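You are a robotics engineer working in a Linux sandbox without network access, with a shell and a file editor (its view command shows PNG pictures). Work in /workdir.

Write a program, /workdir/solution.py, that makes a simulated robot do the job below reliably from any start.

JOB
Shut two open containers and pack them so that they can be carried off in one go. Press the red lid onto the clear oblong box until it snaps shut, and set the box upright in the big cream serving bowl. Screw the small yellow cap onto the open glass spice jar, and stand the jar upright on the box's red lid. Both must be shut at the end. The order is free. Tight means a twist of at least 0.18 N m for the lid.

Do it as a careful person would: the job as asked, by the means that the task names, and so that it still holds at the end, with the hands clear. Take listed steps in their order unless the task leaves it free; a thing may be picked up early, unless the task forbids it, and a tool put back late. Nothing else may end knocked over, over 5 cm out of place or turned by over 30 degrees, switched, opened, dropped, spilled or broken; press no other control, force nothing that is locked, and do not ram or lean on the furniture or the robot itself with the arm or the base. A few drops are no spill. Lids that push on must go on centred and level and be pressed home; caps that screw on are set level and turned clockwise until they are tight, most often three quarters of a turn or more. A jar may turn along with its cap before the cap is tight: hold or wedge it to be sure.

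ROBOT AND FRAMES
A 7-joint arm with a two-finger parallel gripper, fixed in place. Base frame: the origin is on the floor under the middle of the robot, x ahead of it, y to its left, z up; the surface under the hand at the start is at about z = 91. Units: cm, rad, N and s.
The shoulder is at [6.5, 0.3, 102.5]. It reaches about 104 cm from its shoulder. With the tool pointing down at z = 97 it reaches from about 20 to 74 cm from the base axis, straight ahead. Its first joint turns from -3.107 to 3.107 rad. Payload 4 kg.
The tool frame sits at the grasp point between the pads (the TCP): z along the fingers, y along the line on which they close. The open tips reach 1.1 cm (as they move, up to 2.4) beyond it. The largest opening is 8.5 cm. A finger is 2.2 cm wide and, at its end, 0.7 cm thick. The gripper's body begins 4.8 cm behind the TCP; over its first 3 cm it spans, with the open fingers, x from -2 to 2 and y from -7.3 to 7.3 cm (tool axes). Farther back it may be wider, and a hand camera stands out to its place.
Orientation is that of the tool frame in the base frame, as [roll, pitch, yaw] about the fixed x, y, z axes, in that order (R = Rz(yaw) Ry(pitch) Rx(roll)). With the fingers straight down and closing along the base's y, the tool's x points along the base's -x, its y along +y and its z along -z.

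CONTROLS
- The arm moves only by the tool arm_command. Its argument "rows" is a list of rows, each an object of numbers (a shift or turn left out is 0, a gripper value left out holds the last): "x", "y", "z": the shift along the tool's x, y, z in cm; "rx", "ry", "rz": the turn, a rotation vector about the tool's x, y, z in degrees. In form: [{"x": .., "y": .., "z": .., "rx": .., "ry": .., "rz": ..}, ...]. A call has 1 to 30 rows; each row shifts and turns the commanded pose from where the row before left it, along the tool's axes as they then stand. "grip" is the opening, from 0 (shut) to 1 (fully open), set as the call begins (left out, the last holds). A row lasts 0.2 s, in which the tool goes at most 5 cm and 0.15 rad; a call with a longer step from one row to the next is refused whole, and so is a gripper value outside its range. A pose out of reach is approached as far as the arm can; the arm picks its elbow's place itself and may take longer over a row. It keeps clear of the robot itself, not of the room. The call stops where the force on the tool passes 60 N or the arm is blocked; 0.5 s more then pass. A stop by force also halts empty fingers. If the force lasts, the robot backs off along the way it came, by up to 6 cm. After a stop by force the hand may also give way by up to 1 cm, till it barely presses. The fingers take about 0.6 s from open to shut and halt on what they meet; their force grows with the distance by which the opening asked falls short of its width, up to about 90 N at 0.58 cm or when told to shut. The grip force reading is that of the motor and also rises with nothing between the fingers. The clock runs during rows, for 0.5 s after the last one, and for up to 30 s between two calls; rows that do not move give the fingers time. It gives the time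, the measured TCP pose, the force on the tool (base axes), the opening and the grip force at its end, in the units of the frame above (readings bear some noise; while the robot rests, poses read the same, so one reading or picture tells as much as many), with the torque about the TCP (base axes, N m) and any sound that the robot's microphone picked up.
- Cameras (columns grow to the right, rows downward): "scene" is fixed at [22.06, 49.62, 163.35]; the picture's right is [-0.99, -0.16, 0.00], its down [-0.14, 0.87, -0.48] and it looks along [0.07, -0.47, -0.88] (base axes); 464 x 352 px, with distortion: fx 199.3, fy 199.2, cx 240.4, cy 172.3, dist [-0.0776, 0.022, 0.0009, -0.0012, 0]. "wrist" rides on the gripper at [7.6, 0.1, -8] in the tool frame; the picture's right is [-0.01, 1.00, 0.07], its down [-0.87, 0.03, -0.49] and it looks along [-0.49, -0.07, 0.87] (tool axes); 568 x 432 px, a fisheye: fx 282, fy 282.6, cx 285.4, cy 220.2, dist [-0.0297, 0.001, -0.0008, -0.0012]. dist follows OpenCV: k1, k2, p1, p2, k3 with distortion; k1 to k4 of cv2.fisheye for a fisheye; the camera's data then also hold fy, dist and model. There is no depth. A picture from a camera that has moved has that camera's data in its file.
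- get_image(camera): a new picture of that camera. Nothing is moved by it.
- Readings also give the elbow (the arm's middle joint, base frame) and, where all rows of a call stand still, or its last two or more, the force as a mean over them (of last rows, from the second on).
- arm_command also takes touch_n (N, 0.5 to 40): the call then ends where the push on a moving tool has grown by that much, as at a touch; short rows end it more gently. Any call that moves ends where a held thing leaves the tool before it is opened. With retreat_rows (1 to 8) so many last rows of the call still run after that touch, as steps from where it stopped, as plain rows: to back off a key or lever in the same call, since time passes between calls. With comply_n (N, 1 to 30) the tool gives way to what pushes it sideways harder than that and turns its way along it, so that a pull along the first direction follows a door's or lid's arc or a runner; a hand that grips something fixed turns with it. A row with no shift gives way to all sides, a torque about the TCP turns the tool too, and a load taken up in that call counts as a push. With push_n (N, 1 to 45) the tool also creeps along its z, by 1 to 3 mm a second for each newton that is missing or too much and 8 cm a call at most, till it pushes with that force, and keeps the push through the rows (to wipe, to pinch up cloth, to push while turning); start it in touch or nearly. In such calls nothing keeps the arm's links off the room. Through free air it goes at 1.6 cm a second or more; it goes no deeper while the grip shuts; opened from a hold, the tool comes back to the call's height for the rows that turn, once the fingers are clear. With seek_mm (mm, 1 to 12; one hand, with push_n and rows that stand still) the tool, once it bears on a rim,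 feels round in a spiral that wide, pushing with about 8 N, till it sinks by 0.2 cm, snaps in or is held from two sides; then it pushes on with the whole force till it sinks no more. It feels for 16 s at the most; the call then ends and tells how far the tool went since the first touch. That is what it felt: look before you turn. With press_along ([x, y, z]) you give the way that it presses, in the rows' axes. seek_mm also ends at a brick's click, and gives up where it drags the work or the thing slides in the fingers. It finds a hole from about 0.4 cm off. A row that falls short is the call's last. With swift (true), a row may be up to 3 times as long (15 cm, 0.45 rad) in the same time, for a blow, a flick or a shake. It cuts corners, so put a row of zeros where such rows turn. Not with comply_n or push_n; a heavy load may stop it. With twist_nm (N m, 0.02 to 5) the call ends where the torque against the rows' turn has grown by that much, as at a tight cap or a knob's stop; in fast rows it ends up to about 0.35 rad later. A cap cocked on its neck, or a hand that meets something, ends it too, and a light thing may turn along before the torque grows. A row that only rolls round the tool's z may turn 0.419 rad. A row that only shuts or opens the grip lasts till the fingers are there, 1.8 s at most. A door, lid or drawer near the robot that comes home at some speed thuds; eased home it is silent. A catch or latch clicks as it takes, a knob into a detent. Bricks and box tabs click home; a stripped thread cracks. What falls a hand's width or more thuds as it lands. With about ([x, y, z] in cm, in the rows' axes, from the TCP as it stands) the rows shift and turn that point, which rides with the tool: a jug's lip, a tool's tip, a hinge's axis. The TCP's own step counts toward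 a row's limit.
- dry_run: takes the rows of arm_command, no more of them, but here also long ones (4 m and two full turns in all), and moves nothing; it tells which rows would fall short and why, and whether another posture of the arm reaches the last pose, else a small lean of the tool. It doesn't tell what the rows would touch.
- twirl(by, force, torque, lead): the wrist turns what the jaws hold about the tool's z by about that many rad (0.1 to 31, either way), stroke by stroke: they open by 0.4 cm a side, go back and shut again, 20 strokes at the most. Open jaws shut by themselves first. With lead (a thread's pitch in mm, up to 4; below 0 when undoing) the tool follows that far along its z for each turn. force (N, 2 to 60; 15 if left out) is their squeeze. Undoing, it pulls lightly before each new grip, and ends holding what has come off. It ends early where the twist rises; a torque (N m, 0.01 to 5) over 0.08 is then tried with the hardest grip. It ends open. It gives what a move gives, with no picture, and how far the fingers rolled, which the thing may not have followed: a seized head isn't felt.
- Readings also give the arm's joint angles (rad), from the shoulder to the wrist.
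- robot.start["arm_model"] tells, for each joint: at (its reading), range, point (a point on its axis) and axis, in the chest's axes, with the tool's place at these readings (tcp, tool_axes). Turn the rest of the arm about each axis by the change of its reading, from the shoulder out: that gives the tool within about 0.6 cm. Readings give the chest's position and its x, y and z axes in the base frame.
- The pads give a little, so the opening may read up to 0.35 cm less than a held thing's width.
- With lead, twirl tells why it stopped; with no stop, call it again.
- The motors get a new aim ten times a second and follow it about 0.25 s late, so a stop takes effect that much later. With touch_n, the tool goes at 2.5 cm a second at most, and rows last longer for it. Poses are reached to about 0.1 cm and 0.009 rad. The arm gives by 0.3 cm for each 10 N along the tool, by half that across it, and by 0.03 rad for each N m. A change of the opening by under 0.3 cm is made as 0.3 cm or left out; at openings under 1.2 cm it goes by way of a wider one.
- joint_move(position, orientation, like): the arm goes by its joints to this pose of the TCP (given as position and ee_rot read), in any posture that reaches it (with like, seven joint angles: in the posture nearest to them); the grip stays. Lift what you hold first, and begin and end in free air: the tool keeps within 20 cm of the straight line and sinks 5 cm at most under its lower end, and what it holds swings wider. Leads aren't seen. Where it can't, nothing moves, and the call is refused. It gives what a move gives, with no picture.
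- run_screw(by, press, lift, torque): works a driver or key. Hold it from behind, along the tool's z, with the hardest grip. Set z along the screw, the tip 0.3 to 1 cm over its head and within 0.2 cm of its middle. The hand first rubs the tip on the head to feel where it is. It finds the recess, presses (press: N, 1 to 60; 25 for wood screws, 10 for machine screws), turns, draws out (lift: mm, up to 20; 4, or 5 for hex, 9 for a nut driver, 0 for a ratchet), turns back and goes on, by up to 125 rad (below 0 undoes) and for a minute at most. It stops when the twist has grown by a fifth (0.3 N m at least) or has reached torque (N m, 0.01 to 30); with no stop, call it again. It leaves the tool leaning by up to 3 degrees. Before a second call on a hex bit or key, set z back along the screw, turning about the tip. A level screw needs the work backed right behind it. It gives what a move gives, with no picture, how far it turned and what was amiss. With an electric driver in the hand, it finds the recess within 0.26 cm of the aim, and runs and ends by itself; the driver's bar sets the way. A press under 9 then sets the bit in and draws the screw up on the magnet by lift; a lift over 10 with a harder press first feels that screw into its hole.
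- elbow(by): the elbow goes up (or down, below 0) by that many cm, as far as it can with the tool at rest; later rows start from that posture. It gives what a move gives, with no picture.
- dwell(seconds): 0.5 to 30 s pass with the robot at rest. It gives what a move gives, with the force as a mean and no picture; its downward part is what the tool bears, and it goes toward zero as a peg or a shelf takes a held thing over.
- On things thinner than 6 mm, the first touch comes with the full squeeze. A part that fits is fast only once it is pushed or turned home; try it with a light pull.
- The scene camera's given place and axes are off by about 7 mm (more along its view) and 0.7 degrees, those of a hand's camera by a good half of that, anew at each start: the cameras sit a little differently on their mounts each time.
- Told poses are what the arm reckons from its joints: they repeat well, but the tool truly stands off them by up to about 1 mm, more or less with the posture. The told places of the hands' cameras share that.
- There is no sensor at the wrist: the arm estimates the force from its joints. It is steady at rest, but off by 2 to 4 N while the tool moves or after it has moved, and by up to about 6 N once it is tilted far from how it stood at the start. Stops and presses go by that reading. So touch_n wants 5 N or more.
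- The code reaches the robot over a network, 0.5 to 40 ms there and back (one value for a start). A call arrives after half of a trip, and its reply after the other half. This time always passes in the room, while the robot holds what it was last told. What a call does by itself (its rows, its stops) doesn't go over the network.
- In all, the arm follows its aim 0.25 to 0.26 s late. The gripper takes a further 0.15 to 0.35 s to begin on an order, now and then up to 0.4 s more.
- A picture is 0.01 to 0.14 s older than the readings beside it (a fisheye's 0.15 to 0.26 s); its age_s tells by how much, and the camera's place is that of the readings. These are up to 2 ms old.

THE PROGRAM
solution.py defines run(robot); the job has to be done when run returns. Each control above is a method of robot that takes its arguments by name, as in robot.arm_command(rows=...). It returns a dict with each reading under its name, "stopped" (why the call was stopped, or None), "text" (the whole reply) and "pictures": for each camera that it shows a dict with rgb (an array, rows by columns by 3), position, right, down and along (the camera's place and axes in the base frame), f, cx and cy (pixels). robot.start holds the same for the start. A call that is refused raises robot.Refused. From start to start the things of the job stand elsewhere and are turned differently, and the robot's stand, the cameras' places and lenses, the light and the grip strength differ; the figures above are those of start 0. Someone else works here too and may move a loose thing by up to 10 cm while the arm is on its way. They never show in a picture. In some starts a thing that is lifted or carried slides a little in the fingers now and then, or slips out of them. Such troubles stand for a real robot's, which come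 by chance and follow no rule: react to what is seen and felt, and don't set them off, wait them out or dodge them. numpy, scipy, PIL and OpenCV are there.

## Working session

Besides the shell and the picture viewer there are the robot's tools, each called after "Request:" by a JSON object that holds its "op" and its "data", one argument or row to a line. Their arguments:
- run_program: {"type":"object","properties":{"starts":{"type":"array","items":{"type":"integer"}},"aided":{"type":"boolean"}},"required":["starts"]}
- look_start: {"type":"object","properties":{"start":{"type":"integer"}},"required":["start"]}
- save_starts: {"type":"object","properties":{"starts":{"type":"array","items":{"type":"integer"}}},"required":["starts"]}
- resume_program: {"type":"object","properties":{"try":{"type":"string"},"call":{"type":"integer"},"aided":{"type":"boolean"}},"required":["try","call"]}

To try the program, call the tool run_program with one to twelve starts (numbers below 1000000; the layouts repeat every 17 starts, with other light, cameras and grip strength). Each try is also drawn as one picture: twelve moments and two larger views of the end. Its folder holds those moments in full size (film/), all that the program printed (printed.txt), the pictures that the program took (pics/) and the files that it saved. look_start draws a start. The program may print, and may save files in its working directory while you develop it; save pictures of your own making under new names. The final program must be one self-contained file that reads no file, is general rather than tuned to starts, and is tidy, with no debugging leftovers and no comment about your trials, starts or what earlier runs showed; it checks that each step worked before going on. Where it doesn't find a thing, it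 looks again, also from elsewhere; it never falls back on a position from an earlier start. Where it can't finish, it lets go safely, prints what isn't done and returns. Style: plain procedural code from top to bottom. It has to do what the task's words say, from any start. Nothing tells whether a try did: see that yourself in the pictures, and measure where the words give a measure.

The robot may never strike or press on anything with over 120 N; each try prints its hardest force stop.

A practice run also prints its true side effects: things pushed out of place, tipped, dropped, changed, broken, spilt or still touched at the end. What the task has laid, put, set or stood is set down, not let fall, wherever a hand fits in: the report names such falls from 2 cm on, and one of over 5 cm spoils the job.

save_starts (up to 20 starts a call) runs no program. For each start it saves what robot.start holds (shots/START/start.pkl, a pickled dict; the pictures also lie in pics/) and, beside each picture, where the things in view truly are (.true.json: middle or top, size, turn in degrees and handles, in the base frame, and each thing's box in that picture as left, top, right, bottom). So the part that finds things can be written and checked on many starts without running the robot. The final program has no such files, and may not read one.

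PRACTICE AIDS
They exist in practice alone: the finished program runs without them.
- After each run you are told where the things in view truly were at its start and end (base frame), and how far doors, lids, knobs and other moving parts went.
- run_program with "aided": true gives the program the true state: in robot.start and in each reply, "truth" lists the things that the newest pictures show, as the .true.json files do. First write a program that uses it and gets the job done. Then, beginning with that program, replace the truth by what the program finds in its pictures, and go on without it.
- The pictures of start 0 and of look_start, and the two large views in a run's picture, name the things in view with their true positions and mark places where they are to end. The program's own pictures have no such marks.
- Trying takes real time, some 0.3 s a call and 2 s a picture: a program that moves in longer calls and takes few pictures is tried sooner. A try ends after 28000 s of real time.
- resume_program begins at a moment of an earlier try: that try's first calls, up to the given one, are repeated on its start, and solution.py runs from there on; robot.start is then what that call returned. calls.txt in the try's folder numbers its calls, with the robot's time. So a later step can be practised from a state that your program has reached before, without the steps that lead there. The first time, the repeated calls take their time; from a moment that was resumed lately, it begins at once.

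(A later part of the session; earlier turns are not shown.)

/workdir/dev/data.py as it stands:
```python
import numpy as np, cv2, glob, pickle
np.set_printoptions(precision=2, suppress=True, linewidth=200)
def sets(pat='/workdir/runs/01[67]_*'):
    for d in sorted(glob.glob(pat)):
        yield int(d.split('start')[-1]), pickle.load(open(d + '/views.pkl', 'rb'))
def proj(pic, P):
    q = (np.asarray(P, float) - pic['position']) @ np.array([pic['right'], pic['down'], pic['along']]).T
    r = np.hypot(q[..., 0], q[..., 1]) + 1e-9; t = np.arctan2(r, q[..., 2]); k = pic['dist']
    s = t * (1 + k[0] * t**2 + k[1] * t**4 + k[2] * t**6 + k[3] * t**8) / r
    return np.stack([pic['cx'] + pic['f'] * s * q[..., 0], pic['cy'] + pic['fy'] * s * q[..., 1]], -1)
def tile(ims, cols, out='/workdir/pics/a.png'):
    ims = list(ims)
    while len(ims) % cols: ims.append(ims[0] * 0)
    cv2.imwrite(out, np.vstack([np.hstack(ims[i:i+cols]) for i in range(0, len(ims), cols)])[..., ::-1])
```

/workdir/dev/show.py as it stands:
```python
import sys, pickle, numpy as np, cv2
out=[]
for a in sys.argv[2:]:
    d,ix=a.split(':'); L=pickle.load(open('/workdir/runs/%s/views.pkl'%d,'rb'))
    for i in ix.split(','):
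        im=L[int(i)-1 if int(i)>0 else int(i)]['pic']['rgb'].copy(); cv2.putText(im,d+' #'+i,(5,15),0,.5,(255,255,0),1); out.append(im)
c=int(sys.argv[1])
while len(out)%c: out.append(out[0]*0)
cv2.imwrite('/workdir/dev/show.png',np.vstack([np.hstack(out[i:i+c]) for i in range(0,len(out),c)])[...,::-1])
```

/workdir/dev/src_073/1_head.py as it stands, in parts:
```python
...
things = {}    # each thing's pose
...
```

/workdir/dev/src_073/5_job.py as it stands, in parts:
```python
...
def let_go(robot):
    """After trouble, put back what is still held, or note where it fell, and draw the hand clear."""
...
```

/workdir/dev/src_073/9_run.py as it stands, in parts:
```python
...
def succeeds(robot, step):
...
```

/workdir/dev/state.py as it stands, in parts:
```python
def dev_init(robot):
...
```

View /workdir/dev/show.png

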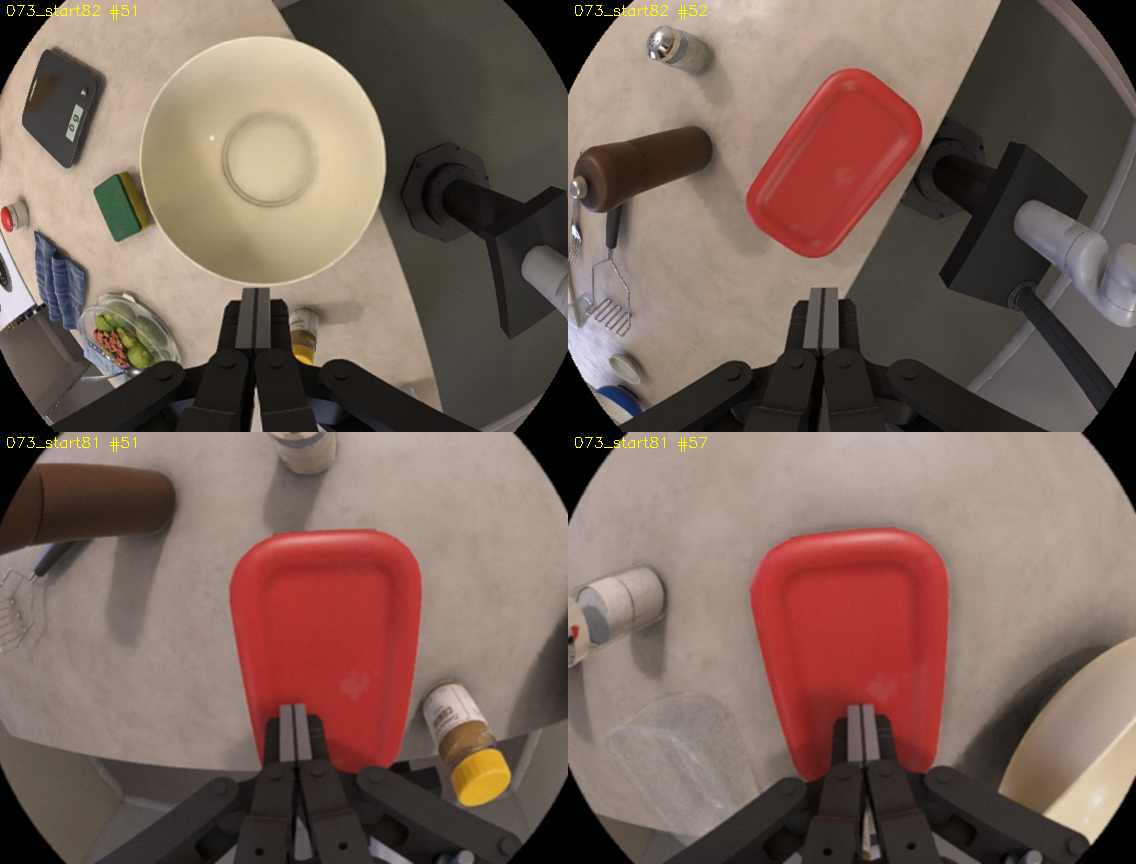

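```bash
cd /workdir && cat dev/off.py; sed -n 1,14p runs/073_start82/log.txt | cut -c1-160;  sed -n 50,60p runs/073_start86/log.txt | cut -c1-200; grep -n -E "centred|in hand|expected|SLID" runs/073_start86/log.txt | head -12 | cut -c1-200
```

```text
"""offline harness: exec source, load surveys"""
import sys, os, glob, pickle, time; sys.path.insert(0, '/workdir/dev')
from data import tile
src = "".join(open(f).read() for f in sorted(glob.glob('/workdir/src/*.py')))
exec("\n".join(l for l in src.split("\n") if not l.endswith("#D")).split("def run(")[0])
np.set_printoptions(precision=2, suppress=True, linewidth=200)
NAMES = {"food box": "box", "cumin jar": "jar", "serving bowl": "bowl"}
def truth_of(l):
    T = l['truth']
    return {NAMES.get(k, k): v for k, v in T.items()}
def view_of(l): return make_view(l['pic'], l['p'], l['R'], l['w'], l.get('load'))
def surveys(pats=('016', '017', '021', '024')):
    f = '/workdir/dev/cal2.pkl'
    cal = pickle.load(open(f, 'rb')) if os.path.exists(f) else {}
    for pat in pats:
        for d in sorted(glob.glob('/workdir/runs/%s*' % pat)):
            if not os.path.exists(d + '/views.pkl'): continue
            L = pickle.load(open(d + '/views.pkl', 'rb')); name = d.split('/')[-1].replace('start', '')
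            arm.update(held=None); tall.update(HEIGHT); things.clear()
            world.update(counter=91.0, mount=np.zeros(6), clutter=np.zeros((0, 3)))
            V = [view_of(l) for l in L[:8]]
            if name not in cal:
                rough = {k: search(k, V, *AREA, 91 + HEIGHT[k])[0] for k in ("lid", "cap", "bowl")}
                slack = {k: np.maximum(SLACK[k], (0, 0, 2, 0, 0, 0, 0, 0)) for k in rough}
                cal[name] = fit(rough, slack, V, (1.5, 0.9, 0.5, 0.3), (0.4, 0.4, 0.4, 0.5, 0.5, 0.5))
                pickle.dump(cal, open(f, 'wb'))
            found, mount, share = cal[name]
            things.update({k: v.copy() for k, v in found.items()}); world.update(mount=mount.copy(), counter=found["lid"][2] - HEIGHT["lid"])
            T = {}
            for l in L[:8]: T.update(truth_of(l))
            yield name, L, V, T
def tpose(T, k): return upright(np.array(T[k]['centre']), world['counter'] + HEIGHT[k], T[k]['yaw'])
world["gold"]=0.9
def gold_for(L):
    world.update(gold=0.9,mount=L[10]["mount"],counter=L[10]["counter"]); things.clear(); things.update(L[10]["things"]); world["gold"]=gold_of_cap([view_of(l) for l in L[:10]]); return world["gold"]
 #10 survey lid [56.25 22.15 94.33] err [ 0.07  0.01  0.33 -0.59] [0.   0.   0.03 0.  ] tilt 0
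 #10 survey cap [ 52.62 -13.87  93.45] err [ 0.02  0.03  0.35 -0.  ] [ 0.    0.   -0.01 -0.01] tilt 0
 #10 survey bowl [ 48.54 -48.76 101.55] err [-0.26  0.04  0.25 -0.  ] [ 0.    0.   -0.07  0.05] tilt 0
 #10 survey box [49.   3.4 97.7] err [-0.04  0.2   0.3   2.  ] [0. 0. 0. 0.] tilt 0
 #10 survey jar [ 67.   -20.6  101.65] err [-0.2   0.2   0.35  0.  ] [0. 0. 0. 0.] tilt 0
   spot jar 0.51
 #12 refine share 0.86 jar [ 67.27 -20.62 101.65] err [0.07 0.18 0.35 0.  ] [0. 0. 0. 0.] tilt 0
   spot box 0.54
 #14 refine share 0.80 box [49.16  3.39 97.7 ] err [-0.02  0.04  0.3   0.54] [ 0.    0.   -0.07 -0.08] tilt 0
   spot lid 1.0
   tumbled lid [ 56.28  22.17  93.4  108.1    0.82 109.41] 0.54 16131
   tumbled lid [ 56.28  22.16  93.38 116.05   0.56 101.66] 0.54 16131
   tumbled lid [ 56.28  22.16  93.4  167.14  -0.23  50.64] 0.54 16127
 #16 refine share 1.00 lid [56.24 22.12 94.64] err [-0.05  0.01  0.64 -0.71] [-0.29  0.49 -0.07 -0.04] tilt 0
  CHECK cap touch t 278.1 [ 59.88 -20.2   12.56] F [0.4, 1.0, 1.3] Mz 0.11 w 3.93 q7 20 [-0.  0.] ('jar', [60.1, -20.1, 95.9], 74.0, 0) ('cap', [59.9, -20.2, 101.8], -76.0, 0) stopped in row 13: the f
  CHECK cap touch t 283.0 [ 60.05 -20.28  12.56] F [0.2, 0.5, 1.5] Mz 0.12 w 3.93 q7 20 [-0. -0.] ('jar', [60.1, -20.1, 95.8], 74.0, 0) ('cap', [60.1, -20.3, 101.8], -76.0, 0) stopped in row 13: the f
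  CHECK cap touch t 288.1 [ 60.15 -20.27  12.55] F [1.5, 0.8, 0.7] Mz 0.17 w 3.93 q7 20 [-0. -0.] ('jar', [60.1, -20.1, 95.8], 74.0, 0) ('cap', [60.2, -20.3, 101.8], -76.0, 0) stopped in row 13: the f
  CHECK cap touch t 293.5 [ 60.38 -20.12  12.57] F [0.8, 1.7, 1.7] Mz 0.1 w 3.93 q7 19 [-0.  0.] ('jar', [60.1, -20.1, 95.8], 74.0, 0) ('cap', [60.4, -20.2, 101.8], -76.0, 0) stopped in row 12: the fo
  CHECK cap touch t 299.1 [ 60.22 -20.07  12.57] F [0.1, 0.9, 0.4] Mz 0.1 w 3.93 q7 19 [-0.   -0.01] ('jar', [60.1, -20.1, 95.9], 74.0, 0) ('cap', [60.3, -20.1, 101.8], -76.0, 0) stopped in row 13: th
  CHECK cap touch t 304.9 [ 60.12 -19.91  12.54] F [0.4, 0.7, 0.0] Mz 0.09 w 3.93 q7 19 [-0.  0.] ('jar', [60.1, -20.1, 95.9], 74.0, 0) ('cap', [60.2, -19.9, 101.7], -76.0, 0) stopped in row 14: the f
  CHECK cap touch t 310.4 [ 59.89 -19.88  12.55] F [0.1, 1.5, 1.0] Mz 0.08 w 3.93 q7 19 [-0. -0.] ('jar', [60.1, -20.1, 95.9], 74.0, 0) ('cap', [59.9, -19.9, 101.8], -76.0, 0) stopped in row 12: the f
  CHECK cap touch t 315.3 [ 59.81 -20.    12.56] F [-0.1, 1.3, 1.1] Mz 0.07 w 3.93 q7 19 [ 0. -0.] ('jar', [60.1, -20.1, 95.9], 74.0, 0) ('cap', [59.9, -20.0, 101.8], -76.0, 0) stopped in row 12: the 
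  CHECK cap touch t 323.9 [ 59.82 -20.19  12.56] F [-0.1, 1.3, 0.8] Mz 0.1 w 3.93 q7 19 [-0.  0.] ('jar', [60.1, -20.1, 95.8], 74.0, 0) ('cap', [59.9, -20.2, 101.8], -76.0, 0) stopped in row 13: the f
  CHECK cap touch t 331.6 [ 59.88 -20.3   12.55] F [0.2, 0.7, 0.3] Mz 0.11 w 3.93 q7 20 [-0.   -0.01] ('jar', [60.1, -20.1, 95.8], 74.0, 0) ('cap', [59.9, -20.3, 101.7], -76.0, 0) stopped in row 14: t
  CHECK cap touch t 340.9 [ 59.96 -20.35  12.58] F [0.1, 1.9, -0.2] Mz 0.13 w 3.93 q7 19 [-0. -0.] ('jar', [60.1, -20.1, 95.9], 74.0, 0) ('cap', [60.0, -20.4, 101.8], -76.0, 0) stopped in row 13: the 
37: #28 centred jar [ 60.08 -20.16 100.88] err [ 0.05  0.04 -0.02 -0.  ] [0. 0. 0. 0.] tilt 0
43: #29 centred cap [ 45.49 -17.18  92.68] err [-0.02 -0.02 -0.02  0.  ] [0. 0. 0. 0.] tilt 0
44: #30 in hand share 1.00 cap [ 60.2  -20.2  104.68] err [ 0.12  0.07 -0.02  0.  ] [ 0.27 -0.02  0.    0.  ] tilt 0
45: #30    expected cap [ 60.04 -20.07 104.7 ] err [-0.05 -0.05 -0.    0.  ] [0.06 0.1  0.   0.  ] tilt 0
65:   SLID cap [ 0.01 -0.13 -0.3 ] tilt 0 t 362.3 w 3.89
83: #38 centred jar [ 60.11 -20.06 100.88] err [ 0.02  0.06 -0.02 -0.  ] [0. 0. 0. 0.] tilt 0
89: #39 centred cap [ 48.96 -34.95  93.49] err [ 0.06  0.02 -0.01  0.  ] [0. 0. 0. 0.] tilt 0
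90:   SLID cap [ 0.02 -0.01 -0.37] tilt 1 t 481.7 w 3.89
91: #40 in hand share 1.00 cap [ 60.12 -20.23 105.25] err [ 0.05  0.12 -0.05  0.  ] [0.08 0.5  0.   0.  ] tilt 1
92: #40    expected cap [ 60.08 -20.07 104.81] err [ 0.01 -0.04 -0.49  0.  ] [-0.06  0.41  0.    0.  ] tilt 1
119:   SLID box [ 0.05 -0.16 -0.2 ] tilt 1 t 641.2 w 0.79
173:   SLID lid [-2.06  4.61  9.68] tilt 1 t 912.8 w 0.92
```

```bash
cd /workdir && sed -n 38,49p runs/073_start86/log.txt | cut -c1-210; sed -n 84,100p runs/073_start86/log.txt | cut -c1-210; grep -h "cap touch" runs/07[23]_*/log.txt | grep -v "start86" | awk '{ $1=$1 };1' | grep -v CHECK | cut -c1-175; grep -h "refine share .* lid" runs/06*/log.txt runs/07*/log.txt | awk '{print substr($4,1,3)}' | sort | uniq -c
```

```text
  released t 218.0 [ 60.03 -20.14  13.41] F [0.1, -0.5, -1.1] Mz 0.05 w 7.52 q7 -49 [-0.   -0.01] ('jar', [60.1, -20.1, 95.8], 74.0, 0) 
centre cost cap 6.75 60
CHECK hidden cap
   gripped cap 3.89 3.89 16.9
   gripped cap 3.93 3.93 16.4
 #29 centred cap [ 45.49 -17.18  92.68] err [-0.02 -0.02 -0.02  0.  ] [0. 0. 0. 0.] tilt 0
 #30 in hand share 1.00 cap [ 60.2  -20.2  104.68] err [ 0.12  0.07 -0.02  0.  ] [ 0.27 -0.02  0.    0.  ] tilt 0
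 #30    expected cap [ 60.04 -20.07 104.7 ] err [-0.05 -0.05 -0.    0.  ] [0.06 0.1  0.   0.  ] tilt 0
  cap touch t 250.5 [ 60.09 -20.25  12.54] F [-0.2, 0.3, 0.8] Mz 0.16 w 3.93 q7 20 [-0. -0.] ('jar', [60.1, -20.1, 95.8], 74.0, 0) ('cap', [60.1, -20.3, 101.7], -76.0, 0) stopped in row 13: the force on the too
  CHECK cap touch t 261.0 [ 60.16 -20.11  12.56] F [0.6, 1.9, 1.5] Mz 0.12 w 3.93 q7 20 [-0. -0.] ('jar', [60.1, -20.1, 95.8], 74.0, 0) ('cap', [60.2, -20.1, 101.7], -76.0, 0) stopped in row 11: the force on th
  CHECK cap touch t 267.0 [ 60.14 -20.1   12.47] F [0.0, 1.1, 0.7] Mz 0.11 w 3.93 q7 20 [-0. -0.] ('jar', [60.1, -20.1, 95.9], 74.0, 0) ('cap', [60.2, -20.1, 101.7], -76.0, 0) stopped in row 11: the force on th
  CHECK cap touch t 272.7 [ 59.96 -20.07  12.58] F [-0.2, 1.9, 1.2] Mz 0.12 w 3.93 q7 20 [-0. -0.] ('jar', [60.1, -20.1, 95.9], 74.0, 0) ('cap', [60.0, -20.1, 101.8], -76.0, 0) stopped in row 13: the force on t
  released t 451.0 [ 60.12 -20.04  13.35] F [0.5, 0.8, -0.7] Mz 0.15 w 7.52 q7 -70 [0. 0.] ('jar', [60.1, -20.0, 95.8], 75.0, 0) 
centre cost cap 0.36 90
 #39 refine share 1.00 cap [ 48.8  -35.06  93.49] err [ 0.2  -0.05  0.09  0.  ] [ 0.    0.    0.01 -0.01] tilt 0
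   gripped cap 3.83 3.83 16.6
   gripped cap 3.93 3.93 16.4
 #39 centred cap [ 48.96 -34.95  93.49] err [ 0.06  0.02 -0.01  0.  ] [0. 0. 0. 0.] tilt 0
   SLID cap [ 0.02 -0.01 -0.37] tilt 1 t 481.7 w 3.89
 #40 in hand share 1.00 cap [ 60.12 -20.23 105.25] err [ 0.05  0.12 -0.05  0.  ] [0.08 0.5  0.   0.  ] tilt 1
 #40    expected cap [ 60.08 -20.07 104.81] err [ 0.01 -0.04 -0.49  0.  ] [-0.06  0.41  0.    0.  ] tilt 1
  cap touch t 490.2 [ 60.1  -20.01  11.02] F [0.4, 1.2, 1.2] Mz 0.16 w 3.89 q7 -44 [-0.  0.] ('jar', [60.1, -20.1, 95.9], 75.0, 1) ('cap', [60.1, -20.0, 100.6], 178.0, 1) stopped in row 30: the force on the too
  released t 492.4 [ 60.08 -20.04  14.03] F [0.8, 1.9, -0.4] Mz -0.01 w 6.01 q7 -43 [-0.  0.] ('jar', [60.1, -20.1, 95.8], 75.0, 0) ('cap', [60.1, -20.1, 100.6], 178.0, 0) 
   spot cap 1.0
   tumbled cap [ 60.09 -20.08 100.39 188.56   0.12  90.02] 0.53 2227
   tumbled cap [ 60.1  -20.1  100.4  141.32   0.22  90.01] 0.53 2226
   tumbled cap [ 60.1  -20.1  100.42  46.97  -1.    90.07] 0.53 2225
 #42 refine share 0.94 cap [ 60.1  -20.09 101.55] err [-0.01  0.    0.05 -0.  ] [ 0.    0.   -0.02 -0.03] tilt 0
  touch cap 10.66 t 519.9 [ 60.13 -20.08  13.  ] F [1.1, 0.8, 2.2] Mz 0.24 w 0.0 q7 -38 [0. 0.] ('jar', [60.1, -20.1, 95.8], 75.0, 0) ('cap', [60.1, -20.1, 100.6], 178.0, 0) stopped in row 28: the force on the 
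cap touch t 252.9 [63.35 -9.01 11.76] F [-0.6, -1.0, -0.4] Mz -0.22 w 3.86 q7 0 [-0. 0.] ('jar', [63.2, -8.9, 96.6], -176.0, 0) ('cap', [63.3, -9.0, 102.5], 164.0, 0) stopped 
cap touch t 225.2 [50.43 12.95 11.39] F [1.2, 1.4, 1.2] Mz -0.06 w 3.91 q7 -7 [-0. 0.01] ('jar', [50.5, 13.0, 96.0], -9.0, 0) ('cap', [50.5, 13.0, 100.7], -52.0, 0) stopped in
cap touch t 253.6 [ 59.98 -19.07 11.44] F [0.4, -0.5, 3.7] Mz -0.02 w 3.88 q7 13 [0. 0.] ('jar', [60.0, -19.1, 95.9], 90.0, 0) ('cap', [60.0, -19.1, 100.6], -91.0, 0) stopped 
cap touch t 207.1 [66.03 -6.39 11.4 ] F [-0.3, -0.6, 2.4] Mz 0.27 w 3.87 q7 8 [-0. -0.] ('jar', [66.1, -6.4, 96.3], -65.0, 0) ('cap', [66.1, -6.4, 101.0], -102.0, 0) stopped i
cap touch t 256.8 [63.13 7.87 11.38] F [0.7, -0.3, 2.6] Mz 0.09 w 3.93 q7 6 [ 0. -0.] ('jar', [63.2, 7.9, 96.7], 27.0, 0) ('cap', [63.1, 7.9, 101.5], 2.0, 0) stopped in row 30
cap touch t 270.6 [ 62.01 -17.19 11.3 ] F [-0.5, 2.1, 0.9] Mz 0.26 w 3.87 q7 6 [-0.01 -0. ] ('jar', [62.0, -17.2, 95.8], -60.0, 0) ('cap', [62.1, -17.3, 100.5], -21.0, 0) stop
cap touch t 226.8 [ 64.65 -15.43 11.36] F [-0.2, -0.7, 0.8] Mz -0.05 w 3.88 q7 -2 [ 0. -0.] ('jar', [64.6, -15.4, 96.8], 78.0, 0) ('cap', [64.6, -15.4, 101.5], 147.0, 0) stopp
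cap touch t 210.1 [47.33 7.56 11.41] F [0.3, 0.5, 1.5] Mz 0.23 w 3.89 q7 -3 [0. 0.01] ('jar', [47.3, 7.5, 95.2], 44.0, 0) ('cap', [47.3, 7.5, 99.9], -112.0, 0) stopped in row 
cap touch t 262.9 [62.96 -7.09 11.38] F [0.0, 0.3, 1.4] Mz 0.07 w 3.89 q7 9 [-0. 0.] ('jar', [62.9, -7.0, 95.2], 40.0, 0) ('cap', [63.0, -7.1, 99.9], 174.0, 0) stopped in row 
cap touch t 262.8 [63.35 -6.06 10.72] F [0.0, 0.0, 0.6] Mz 0.03 w 3.89 q7 10 [ 0. -0.] ('jar', [63.4, -6.0, 96.7], -176.0, 1) ('cap', [63.3, -6.1, 101.4], 179.0, 1) stopped in
cap touch t 246.4 [60.33 -8.08 11.44] F [-0.4, 0.1, 0.5] Mz -0.04 w 3.89 q7 -3 [-0. -0.] ('jar', [60.3, -8.0, 95.8], -126.0, 0) ('cap', [60.3, -8.0, 100.5], -152.0, 0) stopped
cap touch t 220.5 [50.2 -4.49 11.4 ] F [0.2, 1.2, 1.0] Mz 0.05 w 3.84 q7 2 [-0. -0.] ('jar', [50.1, -4.5, 95.6], 64.0, 0) ('cap', [50.1, -4.5, 100.4], -101.0, 0) stopped in ro
cap touch t 265.1 [63.14 -9.01 11.38] F [0.6, -0.4, 0.5] Mz -0.14 w 3.86 q7 -0 [0. 0.01] ('jar', [63.2, -9.0, 96.6], -176.0, 0) ('cap', [63.2, -9.0, 101.4], 157.0, 0) stopped 
cap touch t 269.8 [64.27 3.24 11.4 ] F [-1.0, -0.1, 0.2] Mz 0.05 w 3.89 q7 3 [0. 0.] ('jar', [64.2, 3.3, 95.2], -130.0, 0) ('cap', [64.2, 3.3, 99.9], -128.0, 0) stopped in row
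cap touch t 260.4 [ 62.98 -11.09 11.46] F [-0.3, -1.6, 1.5] Mz 0.01 w 3.84 q7 -7 [-0. 0.] ('jar', [62.9, -11.1, 95.8], 79.0, 0) ('cap', [62.9, -11.1, 100.5], -95.0, 0) stopped
cap touch t 265.8 [53.13 -4.98 12.53] F [-1.4, 1.8, 1.0] Mz 0.04 w 3.87 q7 3 [ 0. -0.01] ('jar', [53.3, -4.9, 95.0], -60.0, 0) ('cap', [53.1, -4.9, 100.9], -53.0, 1) stopped i
cap touch t 271.1 [ 56.03 -25.89 11.42] F [0.6, 0.9, 0.6] Mz 0.05 w 3.88 q7 -6 [0. 0.] ('jar', [56.0, -25.9, 96.3], 165.0, 0) ('cap', [56.0, -25.9, 101.1], 154.0, 0) stopped i
cap touch t 266.2 [63.89 -2.96 11.39] F [-0.7, 0.9, 1.2] Mz 0.02 w 3.87 q7 2 [-0. 0.] ('jar', [63.9, -3.0, 95.9], 115.0, 0) ('cap', [63.9, -3.0, 100.6], -56.0, 0) stopped in r
cap touch t 264.9 [ 61.96 -10.06 11.37] F [2.2, -1.2, 2.5] Mz 0.06 w 3.89 q7 20 [0. 0.] ('jar', [62.0, -10.0, 95.9], -22.0, 0) ('cap', [62.0, -10.0, 100.7], -142.0, 0) stopped
cap touch t 213.8 [50.34 12.91 12.53] F [-0.2, -0.1, 0.0] Mz -0.1 w 3.92 q7 -5 [-0. -0.01] ('jar', [50.4, 12.9, 96.0], -10.0, 0) ('cap', [50.4, 12.9, 101.9], -52.0, 0) stopped
cap touch t 250.5 [ 60.09 -20.25 12.54] F [-0.2, 0.3, 0.8] Mz 0.16 w 3.93 q7 20 [-0. -0.] ('jar', [60.1, -20.1, 95.8], 74.0, 0) ('cap', [60.1, -20.3, 101.7], -76.0, 0) stopped
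cap touch t 490.2 [ 60.1 -20.01 11.02] F [0.4, 1.2, 1.2] Mz 0.16 w 3.89 q7 -44 [-0. 0.] ('jar', [60.1, -20.1, 95.9], 75.0, 1) ('cap', [60.1, -20.0, 100.6], 178.0, 1) stopped i
cap touch t 228.2 [65.99 -6.32 11.47] F [0.2, 1.9, 2.8] Mz 0.36 w 3.87 q7 3 [-0. 0.] ('jar', [66.0, -6.4, 96.3], -65.0, 0) ('cap', [66.0, -6.4, 101.0], -102.0, 0) stopped in r
cap touch t 258.7 [63. 5.9 10.94] F [-0.1, 2.2, 0.3] Mz 0.0 w 3.89 q7 -3 [0. 0.] ('jar', [63.0, 5.9, 96.7], -5.0, 0) ('cap', [63.0, 5.9, 101.4], 0.0, 0) stopped in row 30: the
cap touch t 269.5 [ 62.01 -18.19 11.44] F [-1.5, -1.7, 0.9] Mz 0.07 w 3.89 q7 5 [ 0. -0.] ('jar', [62.0, -18.2, 95.8], -60.0, 0) ('cap', [62.0, -18.2, 100.5], 167.0, 0) stoppe
      1 0.5
      2 0.6
      4 0.7
      3 0.8
     68 0.9
    629 1.0
```

```bash
cd /workdir && grep -E "refine share 0.[567].* lid" runs/06*/log.txt runs/07*/log.txt | cut -c1-190; grep -n -E "choose lid|gripped lid|down t|TROUBLE|SLID|tilted|!!" runs/073_start59/log.txt | cut -c1-200 | sed -n 1,48p
```

```text
runs/060_start41/log.txt: #51 refine share 0.61 lid [51.28  1.56 97.18] err [-0.05  0.72 -0.72 -0.72] [-18.69  -1.14  -0.33  -0.8 ] tilt 41
runs/060_start41/log.txt: #65 refine share 0.58 lid [51.23  1.57 94.5 ] err [ 0.04 -0.77 -3.4  -0.31] [ 6.49 -0.94  0.12 -0.54] tilt 41
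runs/060_start41/log.txt: #77 refine share 0.61 lid [51.26  1.59 97.43] err [-0.02  0.74 -0.47 -0.72] [-21.52  -0.81  -0.39  -0.79] tilt 41
runs/073_start82/log.txt: #53 refine share 0.74 lid [50.19  3.7  98.26] err [-0.1  -0.04  0.16 -1.3 ] [-0.04  0.14 -0.02 -0.02] tilt 0
runs/073_start82/log.txt: #65 refine share 0.79 lid [50.17  3.67 98.14] err [-0.06 -0.05  0.04 -1.14] [-0.07  0.37  0.02  0.02] tilt 0
runs/073_start82/log.txt: #70 refine share 0.77 lid [50.43  3.51 98.16] err [ 0.02 -0.02  0.06 -0.87] [ 0.25 -0.36  0.01  0.01] tilt 0
runs/073_start82/log.txt: #80 refine share 0.78 lid [49.76  3.42 98.25] err [-0.04  0.05  0.15 -0.69] [ 0.1   0.14 -0.03 -0.02] tilt 0
32:  down t 175.8 [63.06 -8.99  6.41] F [0.3, 0.0, 2.1] Mz -0.1 w 4.21 q7 -49 [ 0.5 -0. ] ('jar', [63.1, -9.0, 96.6], -176.0, 0) stopped in row 13: the force on the tool chan
78:  down t 456.1 [62.39 -8.97 10.89] F [0.3, -1.9, 1.1] Mz -0.07 w 3.86 q7 17 [0.5 0. ] ('jar', [63.2, -9.0, 96.7], 15.0, 0) ('cap', [63.2, -9.0, 101.1], 78.0, 1) stopped in row 20: the force on the 
93:   choose lid [0.7, 14.5, 0.9, 14.4, 1.0, 11.6, 1.0, 11.3, 1.3, 20.0, 1.5, 19.9]
96:   gripped lid 1.2 1.21 21.9
97:   SLID lid [-1.18 -4.36  6.1 ] tilt 111 t 541.0 w 1.05
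98:   !! t 541.0 ['stopped in row 24: the held thing left the tool; the commanded pose is now the measured one']
99:TROUBLE shut_box stopped in row 24: the held thing left the tool; the commanded pose is now the measured one
101:   SLID lid [-0.43 -3.75  4.81] tilt 180 t 542.6 w 1.01
107:CHECK tilted lid [57.18 22.39 91.86] 176 {'name': 'lid', 'centre': [57.1, 22.5, 92.5], 'size': [17.0, 9.8, 1.7], 'yaw': 168.0, 'tilt': 180, 'foot_top_z': [91.6, 93.3]}
115:   choose lid [0.9, 14.6, 0.4, 14.6, 1.7, 15.7, 3.6, 15.7, 1.3, 15.0, 0.9, 15.1]
118:   gripped lid 1.2 1.01 0.1
119:TROUBLE shut_box the lid slipped out of the fingers
126:CHECK tilted lid [57.1  22.18 91.37] 179 {'name': 'lid', 'centre': [57.1, 22.2, 92.5], 'size': [17.0, 9.8, 1.7], 'yaw': 168.0, 'tilt': 180, 'foot_top_z': [91.6, 93.3]}
127:   choose lid [8.2, 7.9, 9.7, 8.5, 26.8, 34.0]
128:   choose lid [6207.9, 6787.8, 2612.0, 1799.7, 927.0, 551.9]
129:   choose lid [5209.1, 5200.0, 815.4, 688.9, 99.2, 27.3]
130:   choose lid [4982.5, 4979.9, 651.9, 650.8, 23.2, 27.3]
131:   choose lid [5002.4, 4984.3, 651.9, 655.4, 23.2, 27.8]
132:   choose lid [5785.8, 5205.7, 666.0, 704.7, 23.2, 30.4]
133:   choose lid [5020.6, 5176.4, 681.6, 689.5, 23.4, 40.5]
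134:   choose lid [4990.0, 5010.8, 669.8, 670.3, 27.3, 28.3]
135:   choose lid [5041.9, 5058.2, 681.1, 699.5, 36.1, 66.2]
136:   choose lid [6061.6, 5660.9, 1263.8, 1646.3, 342.7, 485.4]
137:   choose lid [8099.3, 7534.2, 3169.9, 4286.0, 982.4, 1661.4]
138:   choose lid [9427.6, 9437.0, 5876.4, 5419.8, 1720.8, 2054.6]
139:   choose lid [8625.9, 9205.9, 5170.7, 4493.2, 2013.0, 1208.6]
140:   gripped lid 0.35 0.35 48.4
141:  down t 655.4 [47.7  40.55  3.12] F [1.1, -1.9, 2.6] Mz -0.12 w 0.35 q7 -2 [ 0.01 -0.  ] ('lid', [53.9, 35.0, 92.5], 138.0, 179) stopped in row 20: the force on the tool chan
148:CHECK tilted lid [54.04 34.94 91.42] 179 {'name': 'lid', 'centre': [53.9, 35.0, 92.5], 'size': [17.0, 9.8, 1.7], 'yaw': 138.0, 'tilt': 179, 'foot_top_z': [91.6, 93.4]}
149:   choose lid [0.1, 0.0, 0.2, 0.1, 10.5, 16.5]
150:   choose lid [6199.8, 6779.9, 2602.6, 1791.2, 910.9, 534.2]
151:   choose lid [5201.0, 5192.1, 805.9, 680.4, 83.2, 9.6]
152:   choose lid [4974.4, 4971.9, 642.5, 642.4, 7.2, 9.6]
153:   choose lid [4994.3, 4976.3, 642.4, 647.0, 7.1, 10.1]
154:   choose lid [5777.7, 5197.8, 656.5, 696.2, 7.1, 12.7]
155:   choose lid [5012.5, 5168.5, 672.2, 681.1, 7.4, 22.9]
156:   choose lid [4981.9, 5002.9, 660.3, 661.8, 11.2, 10.7]
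157:   choose lid [5033.8, 5050.2, 671.7, 691.1, 20.1, 48.5]
158:   choose lid [6053.5, 5652.9, 1254.4, 1637.9, 326.7, 467.7]
159:   choose lid [8091.2, 7526.3, 3160.5, 4277.6, 966.4, 1643.8]
160:   choose lid [9419.5, 9429.1, 5866.9, 5411.4, 1704.8, 2036.9]
161:   choose lid [8617.7, 9198.0, 5161.2, 4484.8, 1997.0, 1190.9]
162:   gripped lid 0.35 0.35 47.7
163:  down t 693.4 [47.81 40.66  3.04] F [-0.9, -2.1, 1.6] Mz -0.2 w 0.35 q7 1 [0.01 0.  ] ('lid', [54.0, 35.1, 92.5], 138.0, 180) stopped in row 20: the force on the tool chan
170:CHECK tilted lid [54.07 35.03 91.31] 180 {'name': 'lid', 'centre': [54.0, 35.1, 92.5], 'size': [17.0, 9.8, 1.7], 'yaw': 138.0, 'tilt': 180, 'foot_top_z': [91.6, 93.3]}
171:   choose lid [0.1, 0.0, 0.2, 0.0, 10.2, 16.8]
172:   choose lid [6199.8, 6779.9, 2602.6, 1791.2, 910.7, 534.5]
173:   choose lid [5201.0, 5192.1, 805.9, 680.4, 82.9, 9.9]
```

```bash
cd /workdir && cat src/1_head.py; cat dev/resume.py dev/x12.py dev/build.sh
```

```text
"""Shut the food box and the spice jar, then stack bowl, box and jar.

Lengths are in cm and angles in degrees.
A thing's pose is [x, y, z of its top, yaw, roll, pitch, extra half length, extra half width].
A hand pose is the pair (TCP, tool axes). A hold is a hand pose in the held thing's own axes,
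with the opening to come with and the width to be gripped.
Once shut, the box goes by its lid and the jar by its cap, which are easier to see.
"""
from collections import namedtuple
from itertools import groupby, product

import cv2
import numpy as np
from scipy.optimize import differential_evolution, least_squares
from scipy.spatial.transform import Rotation
from scipy.stats import theilslopes

UP = np.array([0.0, 0.0, 1.0])
SHOULDER = np.array([6.5, 0.3, 102.5])
UPPER_ARM, FOREARM, HAND = 42.1, 31.4, 31.0
FULL_OPENING = 8.5

# Outlines as half length, half width and corner radius; heights of the tops over the counter.
SHAPE = {"lid": (8.42, 4.86, 2.95), "box": (7.85, 4.22, 2.35), "cap": (1.85, 1.85, 1.85),
         "jar": (1.6, 1.6, 1.6), "bowl": (12.4, 12.4, 12.4)}
HEIGHT = {"lid": 2.68, "box": 6.05, "cap": 1.8, "jar": 10.0, "bowl": 9.9}
ALIKE = {"lid": 180, "box": 180, "cap": 15, "jar": 15}    # turns after which a thing looks the same
SHUT_BOX, SHUT_JAR = 6.76, 10.35
BOX_IN_BOWL = 2.35          # how high over the counter the bowl's wall bears the box
SKIRT, TAB = 1.68, 1.0      # depth of the lid's skirt, and of its two end tabs below that
RIM, RECESS = 1.2, 0.37     # width of the lid's raised rim, and depth of the flat inside it
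FLOOR = 0.35                # height of the box's floor
FLANGE = 0.45               # how far the box's bright flange lies under its top
SPICE = 3.0                 # how far under the jar's lip the spice shows
TIPPED = 15                 # a thing that leans more than this has fallen over
TALLEST = 19                # clutter is mapped up to this height

Hold = namedtuple("Hold", "place axes opening width")

arm = {}       # the newest readings, and what the hand holds
things = {}    # each thing's pose
tall = {}      # each thing's present height from foot to top
world = {}     # the counter's height and edge, the clutter on it, and the camera's mount


class Trouble(Exception):
    """A step did not work."""


# ---------------------------------------------------------------- geometry

def turned(axis, angle):
    return Rotation.from_rotvec(np.asarray(axis, float) * np.radians(angle)).as_matrix()


def heading(angle):
    return np.array([np.cos(np.radians(angle)), np.sin(np.radians(angle)), 0.0])


def bearing(vector):
    return np.degrees(np.arctan2(vector[1], vector[0]))


def wrap(angle, period=360.0):
    return (angle + period / 2) % period - period / 2


def apart(a, b):
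    """The level distance between places."""
    return np.linalg.norm(a[..., :2] - b[..., :2], axis=-1)


def upright(place, top, yaw=0.0):
    return np.r_[place[:2], top, yaw, 0, 0, 0, 0]


def axes_of(pose):
    return Rotation.from_euler("xyz", [pose[4], pose[5], pose[3]], degrees=True).as_matrix()


def pose_from(top, axes):
    roll, pitch, yaw = Rotation.from_matrix(axes).as_euler("xyz", degrees=True)
    return np.r_[top, yaw, roll, pitch, 0, 0]


def overturned(pose, height):
    """The pose of a thing of this height that fills the same space the other way up."""
    axes = axes_of(pose)
    return pose_from(pose[:3] - height * axes[:, 2], axes @ turned((1, 0, 0), 180))


def tilt_of(pose):
    return np.degrees(np.arccos(min(axes_of(pose)[2, 2], 1.0)))


def pointing(yaw, lean=0.0):
    """Tool axes with the camera towards yaw and the fingers down, or leaning that way."""
    return turned(UP, yaw) @ turned((0, 1, 0), -lean) @ np.diag([1.0, -1.0, -1.0])


def hand_on(pose, hold, lift=0.0):
    """Where the hand is when it has this hold on a thing at this pose."""
    axes = axes_of(pose)
    return pose[:3] + axes @ hold.place + lift * UP, axes @ hold.axes


def hold_of(pose):
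    """The hold that the hand, as it stands, has on a thing at this pose."""
    axes = axes_of(pose)
    return arm["hold"]._replace(place=(arm["tcp"] - pose[:3]) @ axes, axes=axes.T @ arm["tool"])


def held_pose(tcp, tool):
    """Where the held thing is when the hand is here."""
    axes = tool @ arm["hold"].axes.T
    return pose_from(tcp - axes @ arm["hold"].place, axes)


def tip_reach(width):
    """How far the finger tips stand beyond the TCP at this opening."""
    return np.sqrt(5.75 ** 2 - (width / 2 - 0.55) ** 2) - 3.38


def ring(kind, count=72):
    """Evenly spaced points and outward normals of a thing's outline, in its own axes."""
    a, b, r = SHAPE[kind]
    angle = np.radians(np.arange(0.25, 361, 0.5))
    normal = np.c_[np.cos(angle), np.sin(angle)]
    dense = np.sign(normal) * [a - r, b - r] + r * normal
    run = np.r_[0, np.cumsum(np.linalg.norm(np.diff(dense, axis=0), axis=1))]
    at = np.linspace(0, run[720], count, endpoint=False)
    x, y, nx, ny = (np.interp(at, run, column) for column in np.c_[dense, normal].T)
    return np.c_[x, y, 0 * x], np.c_[nx, ny, 0 * x]


def shell(kind, pose):
    """Points all over a thing's outer wall."""
    points, normals = ring(kind, 12 if kind in ("cap", "jar") else 48)
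    flare = {"bowl": 0.1, "lid": 0.1, "jar": 0.55}.get(kind, 0.3)
    taper = {"bowl": 7.0, "box": 1.2, "lid": 0.2 * tall[kind]}.get(kind, 0.0)
    rings = [points + (flare - taper * share ** 3) * normals - share * tall[kind] * UP
             for share in np.linspace(0, 1, 6)]
    return pose[:3] + np.vstack(rings) @ axes_of(pose).T


def outside_of(kind, pose, points):
    """How far points lie outside a thing's outline, seen along its axis."""
    a, b, r = SHAPE[kind]
    over = np.abs((points - pose[:3]) @ axes_of(pose))[..., :2] - [a - r, b - r]
    return np.linalg.norm(np.maximum(over, 0), axis=-1) + np.minimum(over.max(-1), 0) - r


def from_edge(points):
    """How far points lie behind the counter's front edge."""
    return points[..., 0] - np.polyval(world["edge"], points[..., 1])
"""python dev/resume.py RUN PIC -> dev/state.py with the program's state at that picture"""
exec(open('/workdir/dev/off.py').read())
import base64, zlib
L=pickle.load(open('/workdir/runs/%s/views.pkl'%sys.argv[1],'rb')); l=L[int(sys.argv[2])-1]
tall.update(HEIGHT); gold_for(L); world.update(mount=L[10]['mount'],counter=L[10]['counter']); things.update(L[10]['things'])
map_counter([view_of(x) for x in L[:10]]); set_counter(l['counter'])
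S=dict(world=dict(world,mishaps=[],snapped=False,tight=True),things=l['things'],tall=l['tall'],held=l['held'],hold=l['hold'],truth=l['truth'])
open('/workdir/dev/state.py','w').write('''
def dev_init(robot):
    import base64, zlib
    S = pickle.loads(zlib.decompress(base64.b64decode(%r)))
    world.update(S["world"]); things.update(S["things"]); tall.update(S["tall"]); DEV["truth"].update(S["truth"])
    arm.update(held=S["held"], hold=Hold(*S["hold"]) if S["hold"] else None)
    if S["held"]: arm["taken_from"] = things[S["held"]].copy()
    DEV["reply"] = robot.start
    read(robot.start)
    return DEV["truth"], lambda *a: print(*a, file=DEV["out"])
''' % base64.b64encode(zlib.compress(pickle.dumps(S))))
print('t',l['t'],l['held'],l['stack'])
for i,x in enumerate(open('/workdir/runs/%s/calls.txt'%sys.argv[1])):
    if 'get_image' in x and abs(float(x.split()[1])-l['t'])<1.5: print(x.strip())

def dev_run(robot):
    T, out = dev_init(robot)
    for _ in range(3):
        if succeeds(robot, find_lid): break
        let_go(robot)
    out(T["lid"]["centre"], T["lid"]["tilt"], things["lid"])
#!/bin/sh
cd /workdir
if [ "$1" = final ]; then cat src/*.py | grep -v '#D$' > solution.py; else cat src/*.py dev/hook.py $2 $3 > solution.py; fi
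python -m py_compile solution.py && wc -l solution.py
```

```bash
cd /workdir && sed -n 100,126p runs/073_start59/log.txt | cut -c1-170; python dev/show.py 2 073_start59:45,46,47,48
```

```text
  trouble t 541.0 [53.27  9.15 13.27] F [0.4, -0.4, -0.3] Mz -0.21 w 1.05 q7 -24 [-0.   -0.11] ('box', [54.7, 4.9, 94.7], 118.0, 0) stopped in row 24: the held thing left
   SLID lid [-0.43 -3.75  4.81] tilt 180 t 542.6 w 1.01
   spot lid 0.95
   tumbled lid [ 57.11  22.54  92.77 368.65   0.87 -21.11] 0.51 11594
   tumbled lid [ 57.14  22.51  92.95 362.96   2.28 -14.42] 0.50 11606
   tumbled lid [ 57.14  22.46  93.06 254.81  -5.72  93.01] 0.51 11641
 #49 refine share 0.98 lid [57.18 22.39 91.86] err [ 0.1  -0.09 -1.44  0.2 ] [176.37   0.61  -0.1   -0.02] tilt 180
CHECK tilted lid [57.18 22.39 91.86] 176 {'name': 'lid', 'centre': [57.1, 22.5, 92.5], 'size': [17.0, 9.8, 1.7], 'yaw': 168.0, 'tilt': 180, 'foot_top_z': [91.6, 93.3]}
   spot lid 0.97
   tumbled lid [ 57.11  22.49  92.59 234.92   0.5  113.21] 0.53 12804
   tumbled lid [ 57.17  22.49  92.58 262.1    0.22  86.05] 0.53 12795
   tumbled lid [ 57.09  22.49  92.57 226.43  -0.43 121.64] 0.54 12794
 #51 refine share 0.97 lid [57.07 22.47 93.33] err [-0.02 -0.04  0.03  0.22] [-0.29 -0.7   0.29  0.06] tilt 180
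   spot box 0.46
 #53 refine share 1.00 box [54.74  4.83 97.72] err [-0.08 -0.    0.02 -0.14] [ 0.    0.   -0.04 -0.03] tilt 0
   choose lid [0.9, 14.6, 0.4, 14.6, 1.7, 15.7, 3.6, 15.7, 1.3, 15.0, 0.9, 15.1]
 #54 refine share 0.97 lid [57.1  22.41 93.55] err [-0.02  0.08  0.25  0.22] [-0.27 -0.3   0.25  0.02] tilt 180
  touch lid 1.04 t 600.1 [57.05 22.48  3.01] F [0.6, 0.0, 0.4] Mz -0.29 w 0.0 q7 -40 [-0.  0.] ('lid', [57.1, 22.6, 92.5], 168.0, 180) stopped in row 7: the force on the 
   gripped lid 1.2 1.01 0.1
TROUBLE shut_box the lid slipped out of the fingers
  trouble t 607.9 [58.02 26.55  3.07] F [0.2, -1.1, 1.5] Mz -0.21 w 1.01 q7 -42 [-0.   -0.01] ('lid', [57.1, 22.2, 92.5], 168.0, 180) 
   spot lid 0.96
   tumbled lid [ 57.05  22.21  92.63 222.52   0.43 125.72] 0.53 12808
   tumbled lid [ 57.06  22.21  92.58 242.8    0.68 105.55] 0.53 12817
   tumbled lid [ 57.07  22.2   92.55 333.02  -0.04  15.32] 0.53 12819
 #56 refine share 0.98 lid [57.1  22.18 91.37] err [ 0.01 -0.02 -1.93  0.36] [180.83   0.24   0.01   0.04] tilt 180
CHECK tilted lid [57.1  22.18 91.37] 179 {'name': 'lid', 'centre': [57.1, 22.2, 92.5], 'size': [17.0, 9.8, 1.7], 'yaw': 168.0, 'tilt': 180, 'foot_top_z': [91.6, 93.3]}
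```

```bash
cd /workdir && for r in runs/07[23]_*; do echo -n "$r: "; for k in jar cap lid; do grep -E "gripped $k" $r/log.txt | head -2| awk '{printf "%s ", $5}'; echo -n " | "; done; echo " slid: $(grep -c SLID $r/log.txt)"; done; python dev/resume.py 073_start82 65; cat > dev/x14.py <<'EOF'

def dev_run(robot):
    global SQUEEZE
    SQUEEZE = 0.35
    T, out = dev_init(robot)
    for _ in range(4):
        if succeeds(robot, stow_box): break
        let_go(robot)
    out(T["lid"]["centre"], T["lid"]["tilt"], things["lid"])
EOF
dev/build.sh dev dev/state.py dev/x14.py
```

```text
runs/072_start59: 15.8 15.8  | 15.5 15.6  | 21.2  |  slid: 5
runs/072_start68: 12.6 12.6  | 19.9 19.9  | 30.0 30.7  |  slid: 1
runs/072_start69: 22.6 12.7  | 13.7 19.3  | 30.3 31.3  |  slid: 1
runs/072_start70: 17.9 18.1  | 16.7 16.3  | 25.6 26.0  |  slid: 0
runs/072_start71: 14.3 14.0  | 15.6 22.6  | 12.6 12.0  |  slid: 0
runs/072_start72: 12.8 23.4  | 13.7 20.7  | 32.6 0.3  |  slid: 1
runs/072_start73: 20.9 21.3  | 19.6 12.3  | 30.9 30.1  |  slid: 0
runs/072_start74: 16.7 26.2  | 16.3 24.4  | 13.2 13.2  |  slid: 0
runs/072_start75: 17.4 17.1  | 19.9 20.1  | 15.9 15.2  |  slid: 1
runs/072_start76: 19.3 19.5  | 18.2 17.6  | 20.5 19.0  |  slid: 3
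runs/072_start77: 16.5 16.3  | 25.0 24.5  | 0.1 14.2  |  slid: 1
runs/072_start78: 18.6 19.6  | 18.2 18.1  | 17.5 18.4  |  slid: 0
runs/073_start59: 15.7 16.1  | 15.6 16.1  | 21.9 0.1  |  slid: 4
runs/073_start79: 16.5 16.9  | 19.9 20.5  | 19.9 15.9  |  slid: 0
runs/073_start80: 19.3 20.6  | 11.7 11.8  | 28.1 28.6  |  slid: 2
runs/073_start81: 15.3 17.4  | 17.2 24.2  | 13.7 13.2  |  slid: 7
runs/073_start82: 15.4 16.5  | 18.0 24.8  | 14.4 13.1  |  slid: 4
runs/073_start83: 19.3 19.4  | 17.6 18.8  | 17.9 16.8  |  slid: 2
runs/073_start84: 17.7 17.2  | 15.5 16.2  | 25.1 24.2  |  slid: 1
runs/073_start85: 16.6 20.8  | 20.7 20.0  | 16.0 16.0  |  slid: 2
runs/073_start86: 17.3 16.5  | 16.9 16.4  | 17.7 19.8  |  slid: 6
runs/073_start87: 18.5 18.1  | 17.2 16.3  | 25.4 24.9  |  slid: 0
runs/073_start88: 15.3 15.1  | 22.4 23.0  | 12.8 13.2  |  slid: 3
runs/073_start89: 13.6 24.6  | 21.6 21.8  | 11.5 12.1  |  slid: 0
t 642.0 None ['succeeds', 'stow_box', 'locate', 'look_at']
280 642.1 s get_image
1675 solution.py
```

Request:
{"op": "resume_program", "data": {
  "try": "073_start82",
  "call": 280,
  "aided": true
}}

```text
start 82: the program ran to its end; ended at 721 s after 38 calls; force stops 0; side effects: none; picture: runs/074_start82/film.png
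truly, at the start (base frame, cm): food box middle [49.2, 3.4, 94.4], turned 76.0 degrees; cumin jar middle [67.2, -20.8, 96.3], turned -180.0 degrees; lid middle [56.2, 22.1, 93.2], turned -142.0 degrees; serving bowl middle [48.8, -48.8, 96.3], turned -131.0 degrees; lid middle [52.6, -13.9, 92.2], turned -116.0 degrees
truly, at the end (base frame, cm): food box middle [48.7, -48.9, 96.8], turned 0.0 degrees; cumin jar middle [56.0, -26.0, 96.3], turned -6.0 degrees; lid middle [48.7, -48.8, 99.7], turned -180.0 degrees; serving bowl middle [48.8, -48.8, 96.3], turned -131.0 degrees; lid middle [56.0, -26.0, 100.8], turned 73.0 degrees; sponge middle [72.7, -54.8, 93.0]; peeled avocado half middle [84.9, -33.0, 93.3]; kitchen scale tare button middle [69.1, -74.7, 93.2], slid to -0.0 (shut 0.0, open 0.2)
truly, parts that move: pepper mill head turns from 0 (shut) to 360 (open) degrees: 0 at the start, 0 to 0 on the way, 0 at the end; citrus press lever turns from 143 (shut) to 0 (open) degrees: -0 at the start, -0 to -0 on the way, -0 at the end; kitchen scale tare button slides from 0 (shut) to 2 (open) mm: -0 at the start, -0 to -0 on the way, -0 at the end
[48.7, -48.8, 99.7] 2 [  48.68  -48.75  100.91 -180.02    2.54    0.56   -0.07   -0.12]

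end t 720.9 pictures 8 cpu 12
```

```bash
cd /workdir && grep -E "gripped|SLID|in hand" runs/074_start82/log.txt | cut -c1-160; grep -h -A12 "gripped lid" runs/07[23]_*/log.txt | grep "in hand" | cut -c1-150 | awk '{print $NF}' | tr '\n' ' '; sed -i 's/SQUEEZE = 0.35/SQUEEZE = 0.2/' dev/x14.py; dev/build.sh dev dev/state.py dev/x14.py
```

```text
   gripped lid 1.2 1.19 30.0
 #6 in hand share 1.00 lid [ 48.55 -49.05 103.33] err [ 0.05  0.15 -0.07  0.2 ] [-2.41  0.68  0.    0.  ] tilt 0
8 0 8 0 8 0 9 0 8 5 2 9 0 8 1 8 1 6 2 8 1 9 0 9 0 6 0 8 6 0 8 9 8 0 8 0 8 0 3 0 8 0 8 1 9 0 1675 solution.py
```

Request:
{"op": "resume_program", "data": {
  "try": "073_start82",
  "call": 280,
  "aided": true
}}

```text
start 82: the program ran to its end; ended at 834 s after 85 calls; force stops 0; side effects: food box tipped; food box on the floor; food box/cap on the floor; food box was dropped, not set down; picture: runs/075_start82/film.png
truly, at the start (base frame, cm): food box middle [49.2, 3.4, 94.4], turned 76.0 degrees; cumin jar middle [67.2, -20.8, 96.3], turned -180.0 degrees; lid middle [56.2, 22.1, 93.2], turned -142.0 degrees; serving bowl middle [48.8, -48.8, 96.3], turned -131.0 degrees; lid middle [52.6, -13.9, 92.2], turned -116.0 degrees
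truly, at the end (base frame, cm): food box middle [32.5, 33.4, 4.1], turned -70.0 degrees; serving bowl top [48.8, -48.8, 92.1], turned -131.0 degrees; cumin jar middle [56.0, -26.0, 96.3], turned -6.0 degrees; lid middle [32.5, 33.4, 1.2], turned 110.0 degrees; lid middle [56.0, -26.0, 100.8], turned 73.0 degrees; peeled avocado half middle [84.9, -33.0, 93.3]; peeled avocado half middle [89.5, -30.4, 95.4]; green chilli piece middle [90.7, -35.5, 95.7]; peeled avocado half middle [88.6, -26.5, 93.3]; tomato piece middle [91.2, -34.6, 95.7]; tomato piece middle [91.4, -35.9, 96.3]; tomato piece middle [90.6, -37.0, 95.8]; avocado chunk middle [89.1, -34.7, 94.0]; tomato piece middle [92.0, -33.2, 95.8]; green chilli piece middle [91.9, -37.7, 96.4]; tomato piece middle [92.9, -34.7, 96.1]
truly, parts that move: pepper mill head turns from 0 (shut) to 360 (open) degrees: 0 at the start, 0 to 0 on the way, 0 at the end; citrus press lever turns from 143 (shut) to 0 (open) degrees: -0 at the start, -0 to -0 on the way, -0 at the end
TROUBLE stow_box stopped in row 6: the held thing left the tool
TROUBLE lost sight of lid {'centre': [32.5, 33.4, 1.2], 'yaw': 110.0, 'tilt': 180, }
TROUBLE lost sight of lid {'centre': [32.5, 33.4, 1.2], 'yaw': 110.0, 'tilt': 180, }
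TROUBLE lost sight of lid {'centre': [32.5, 33.4, 1.2], 'yaw': 110.0, 'tilt': 180, }
TROUBLE gave up (dev)
end t 834.1 pictures 33 cpu 25
```

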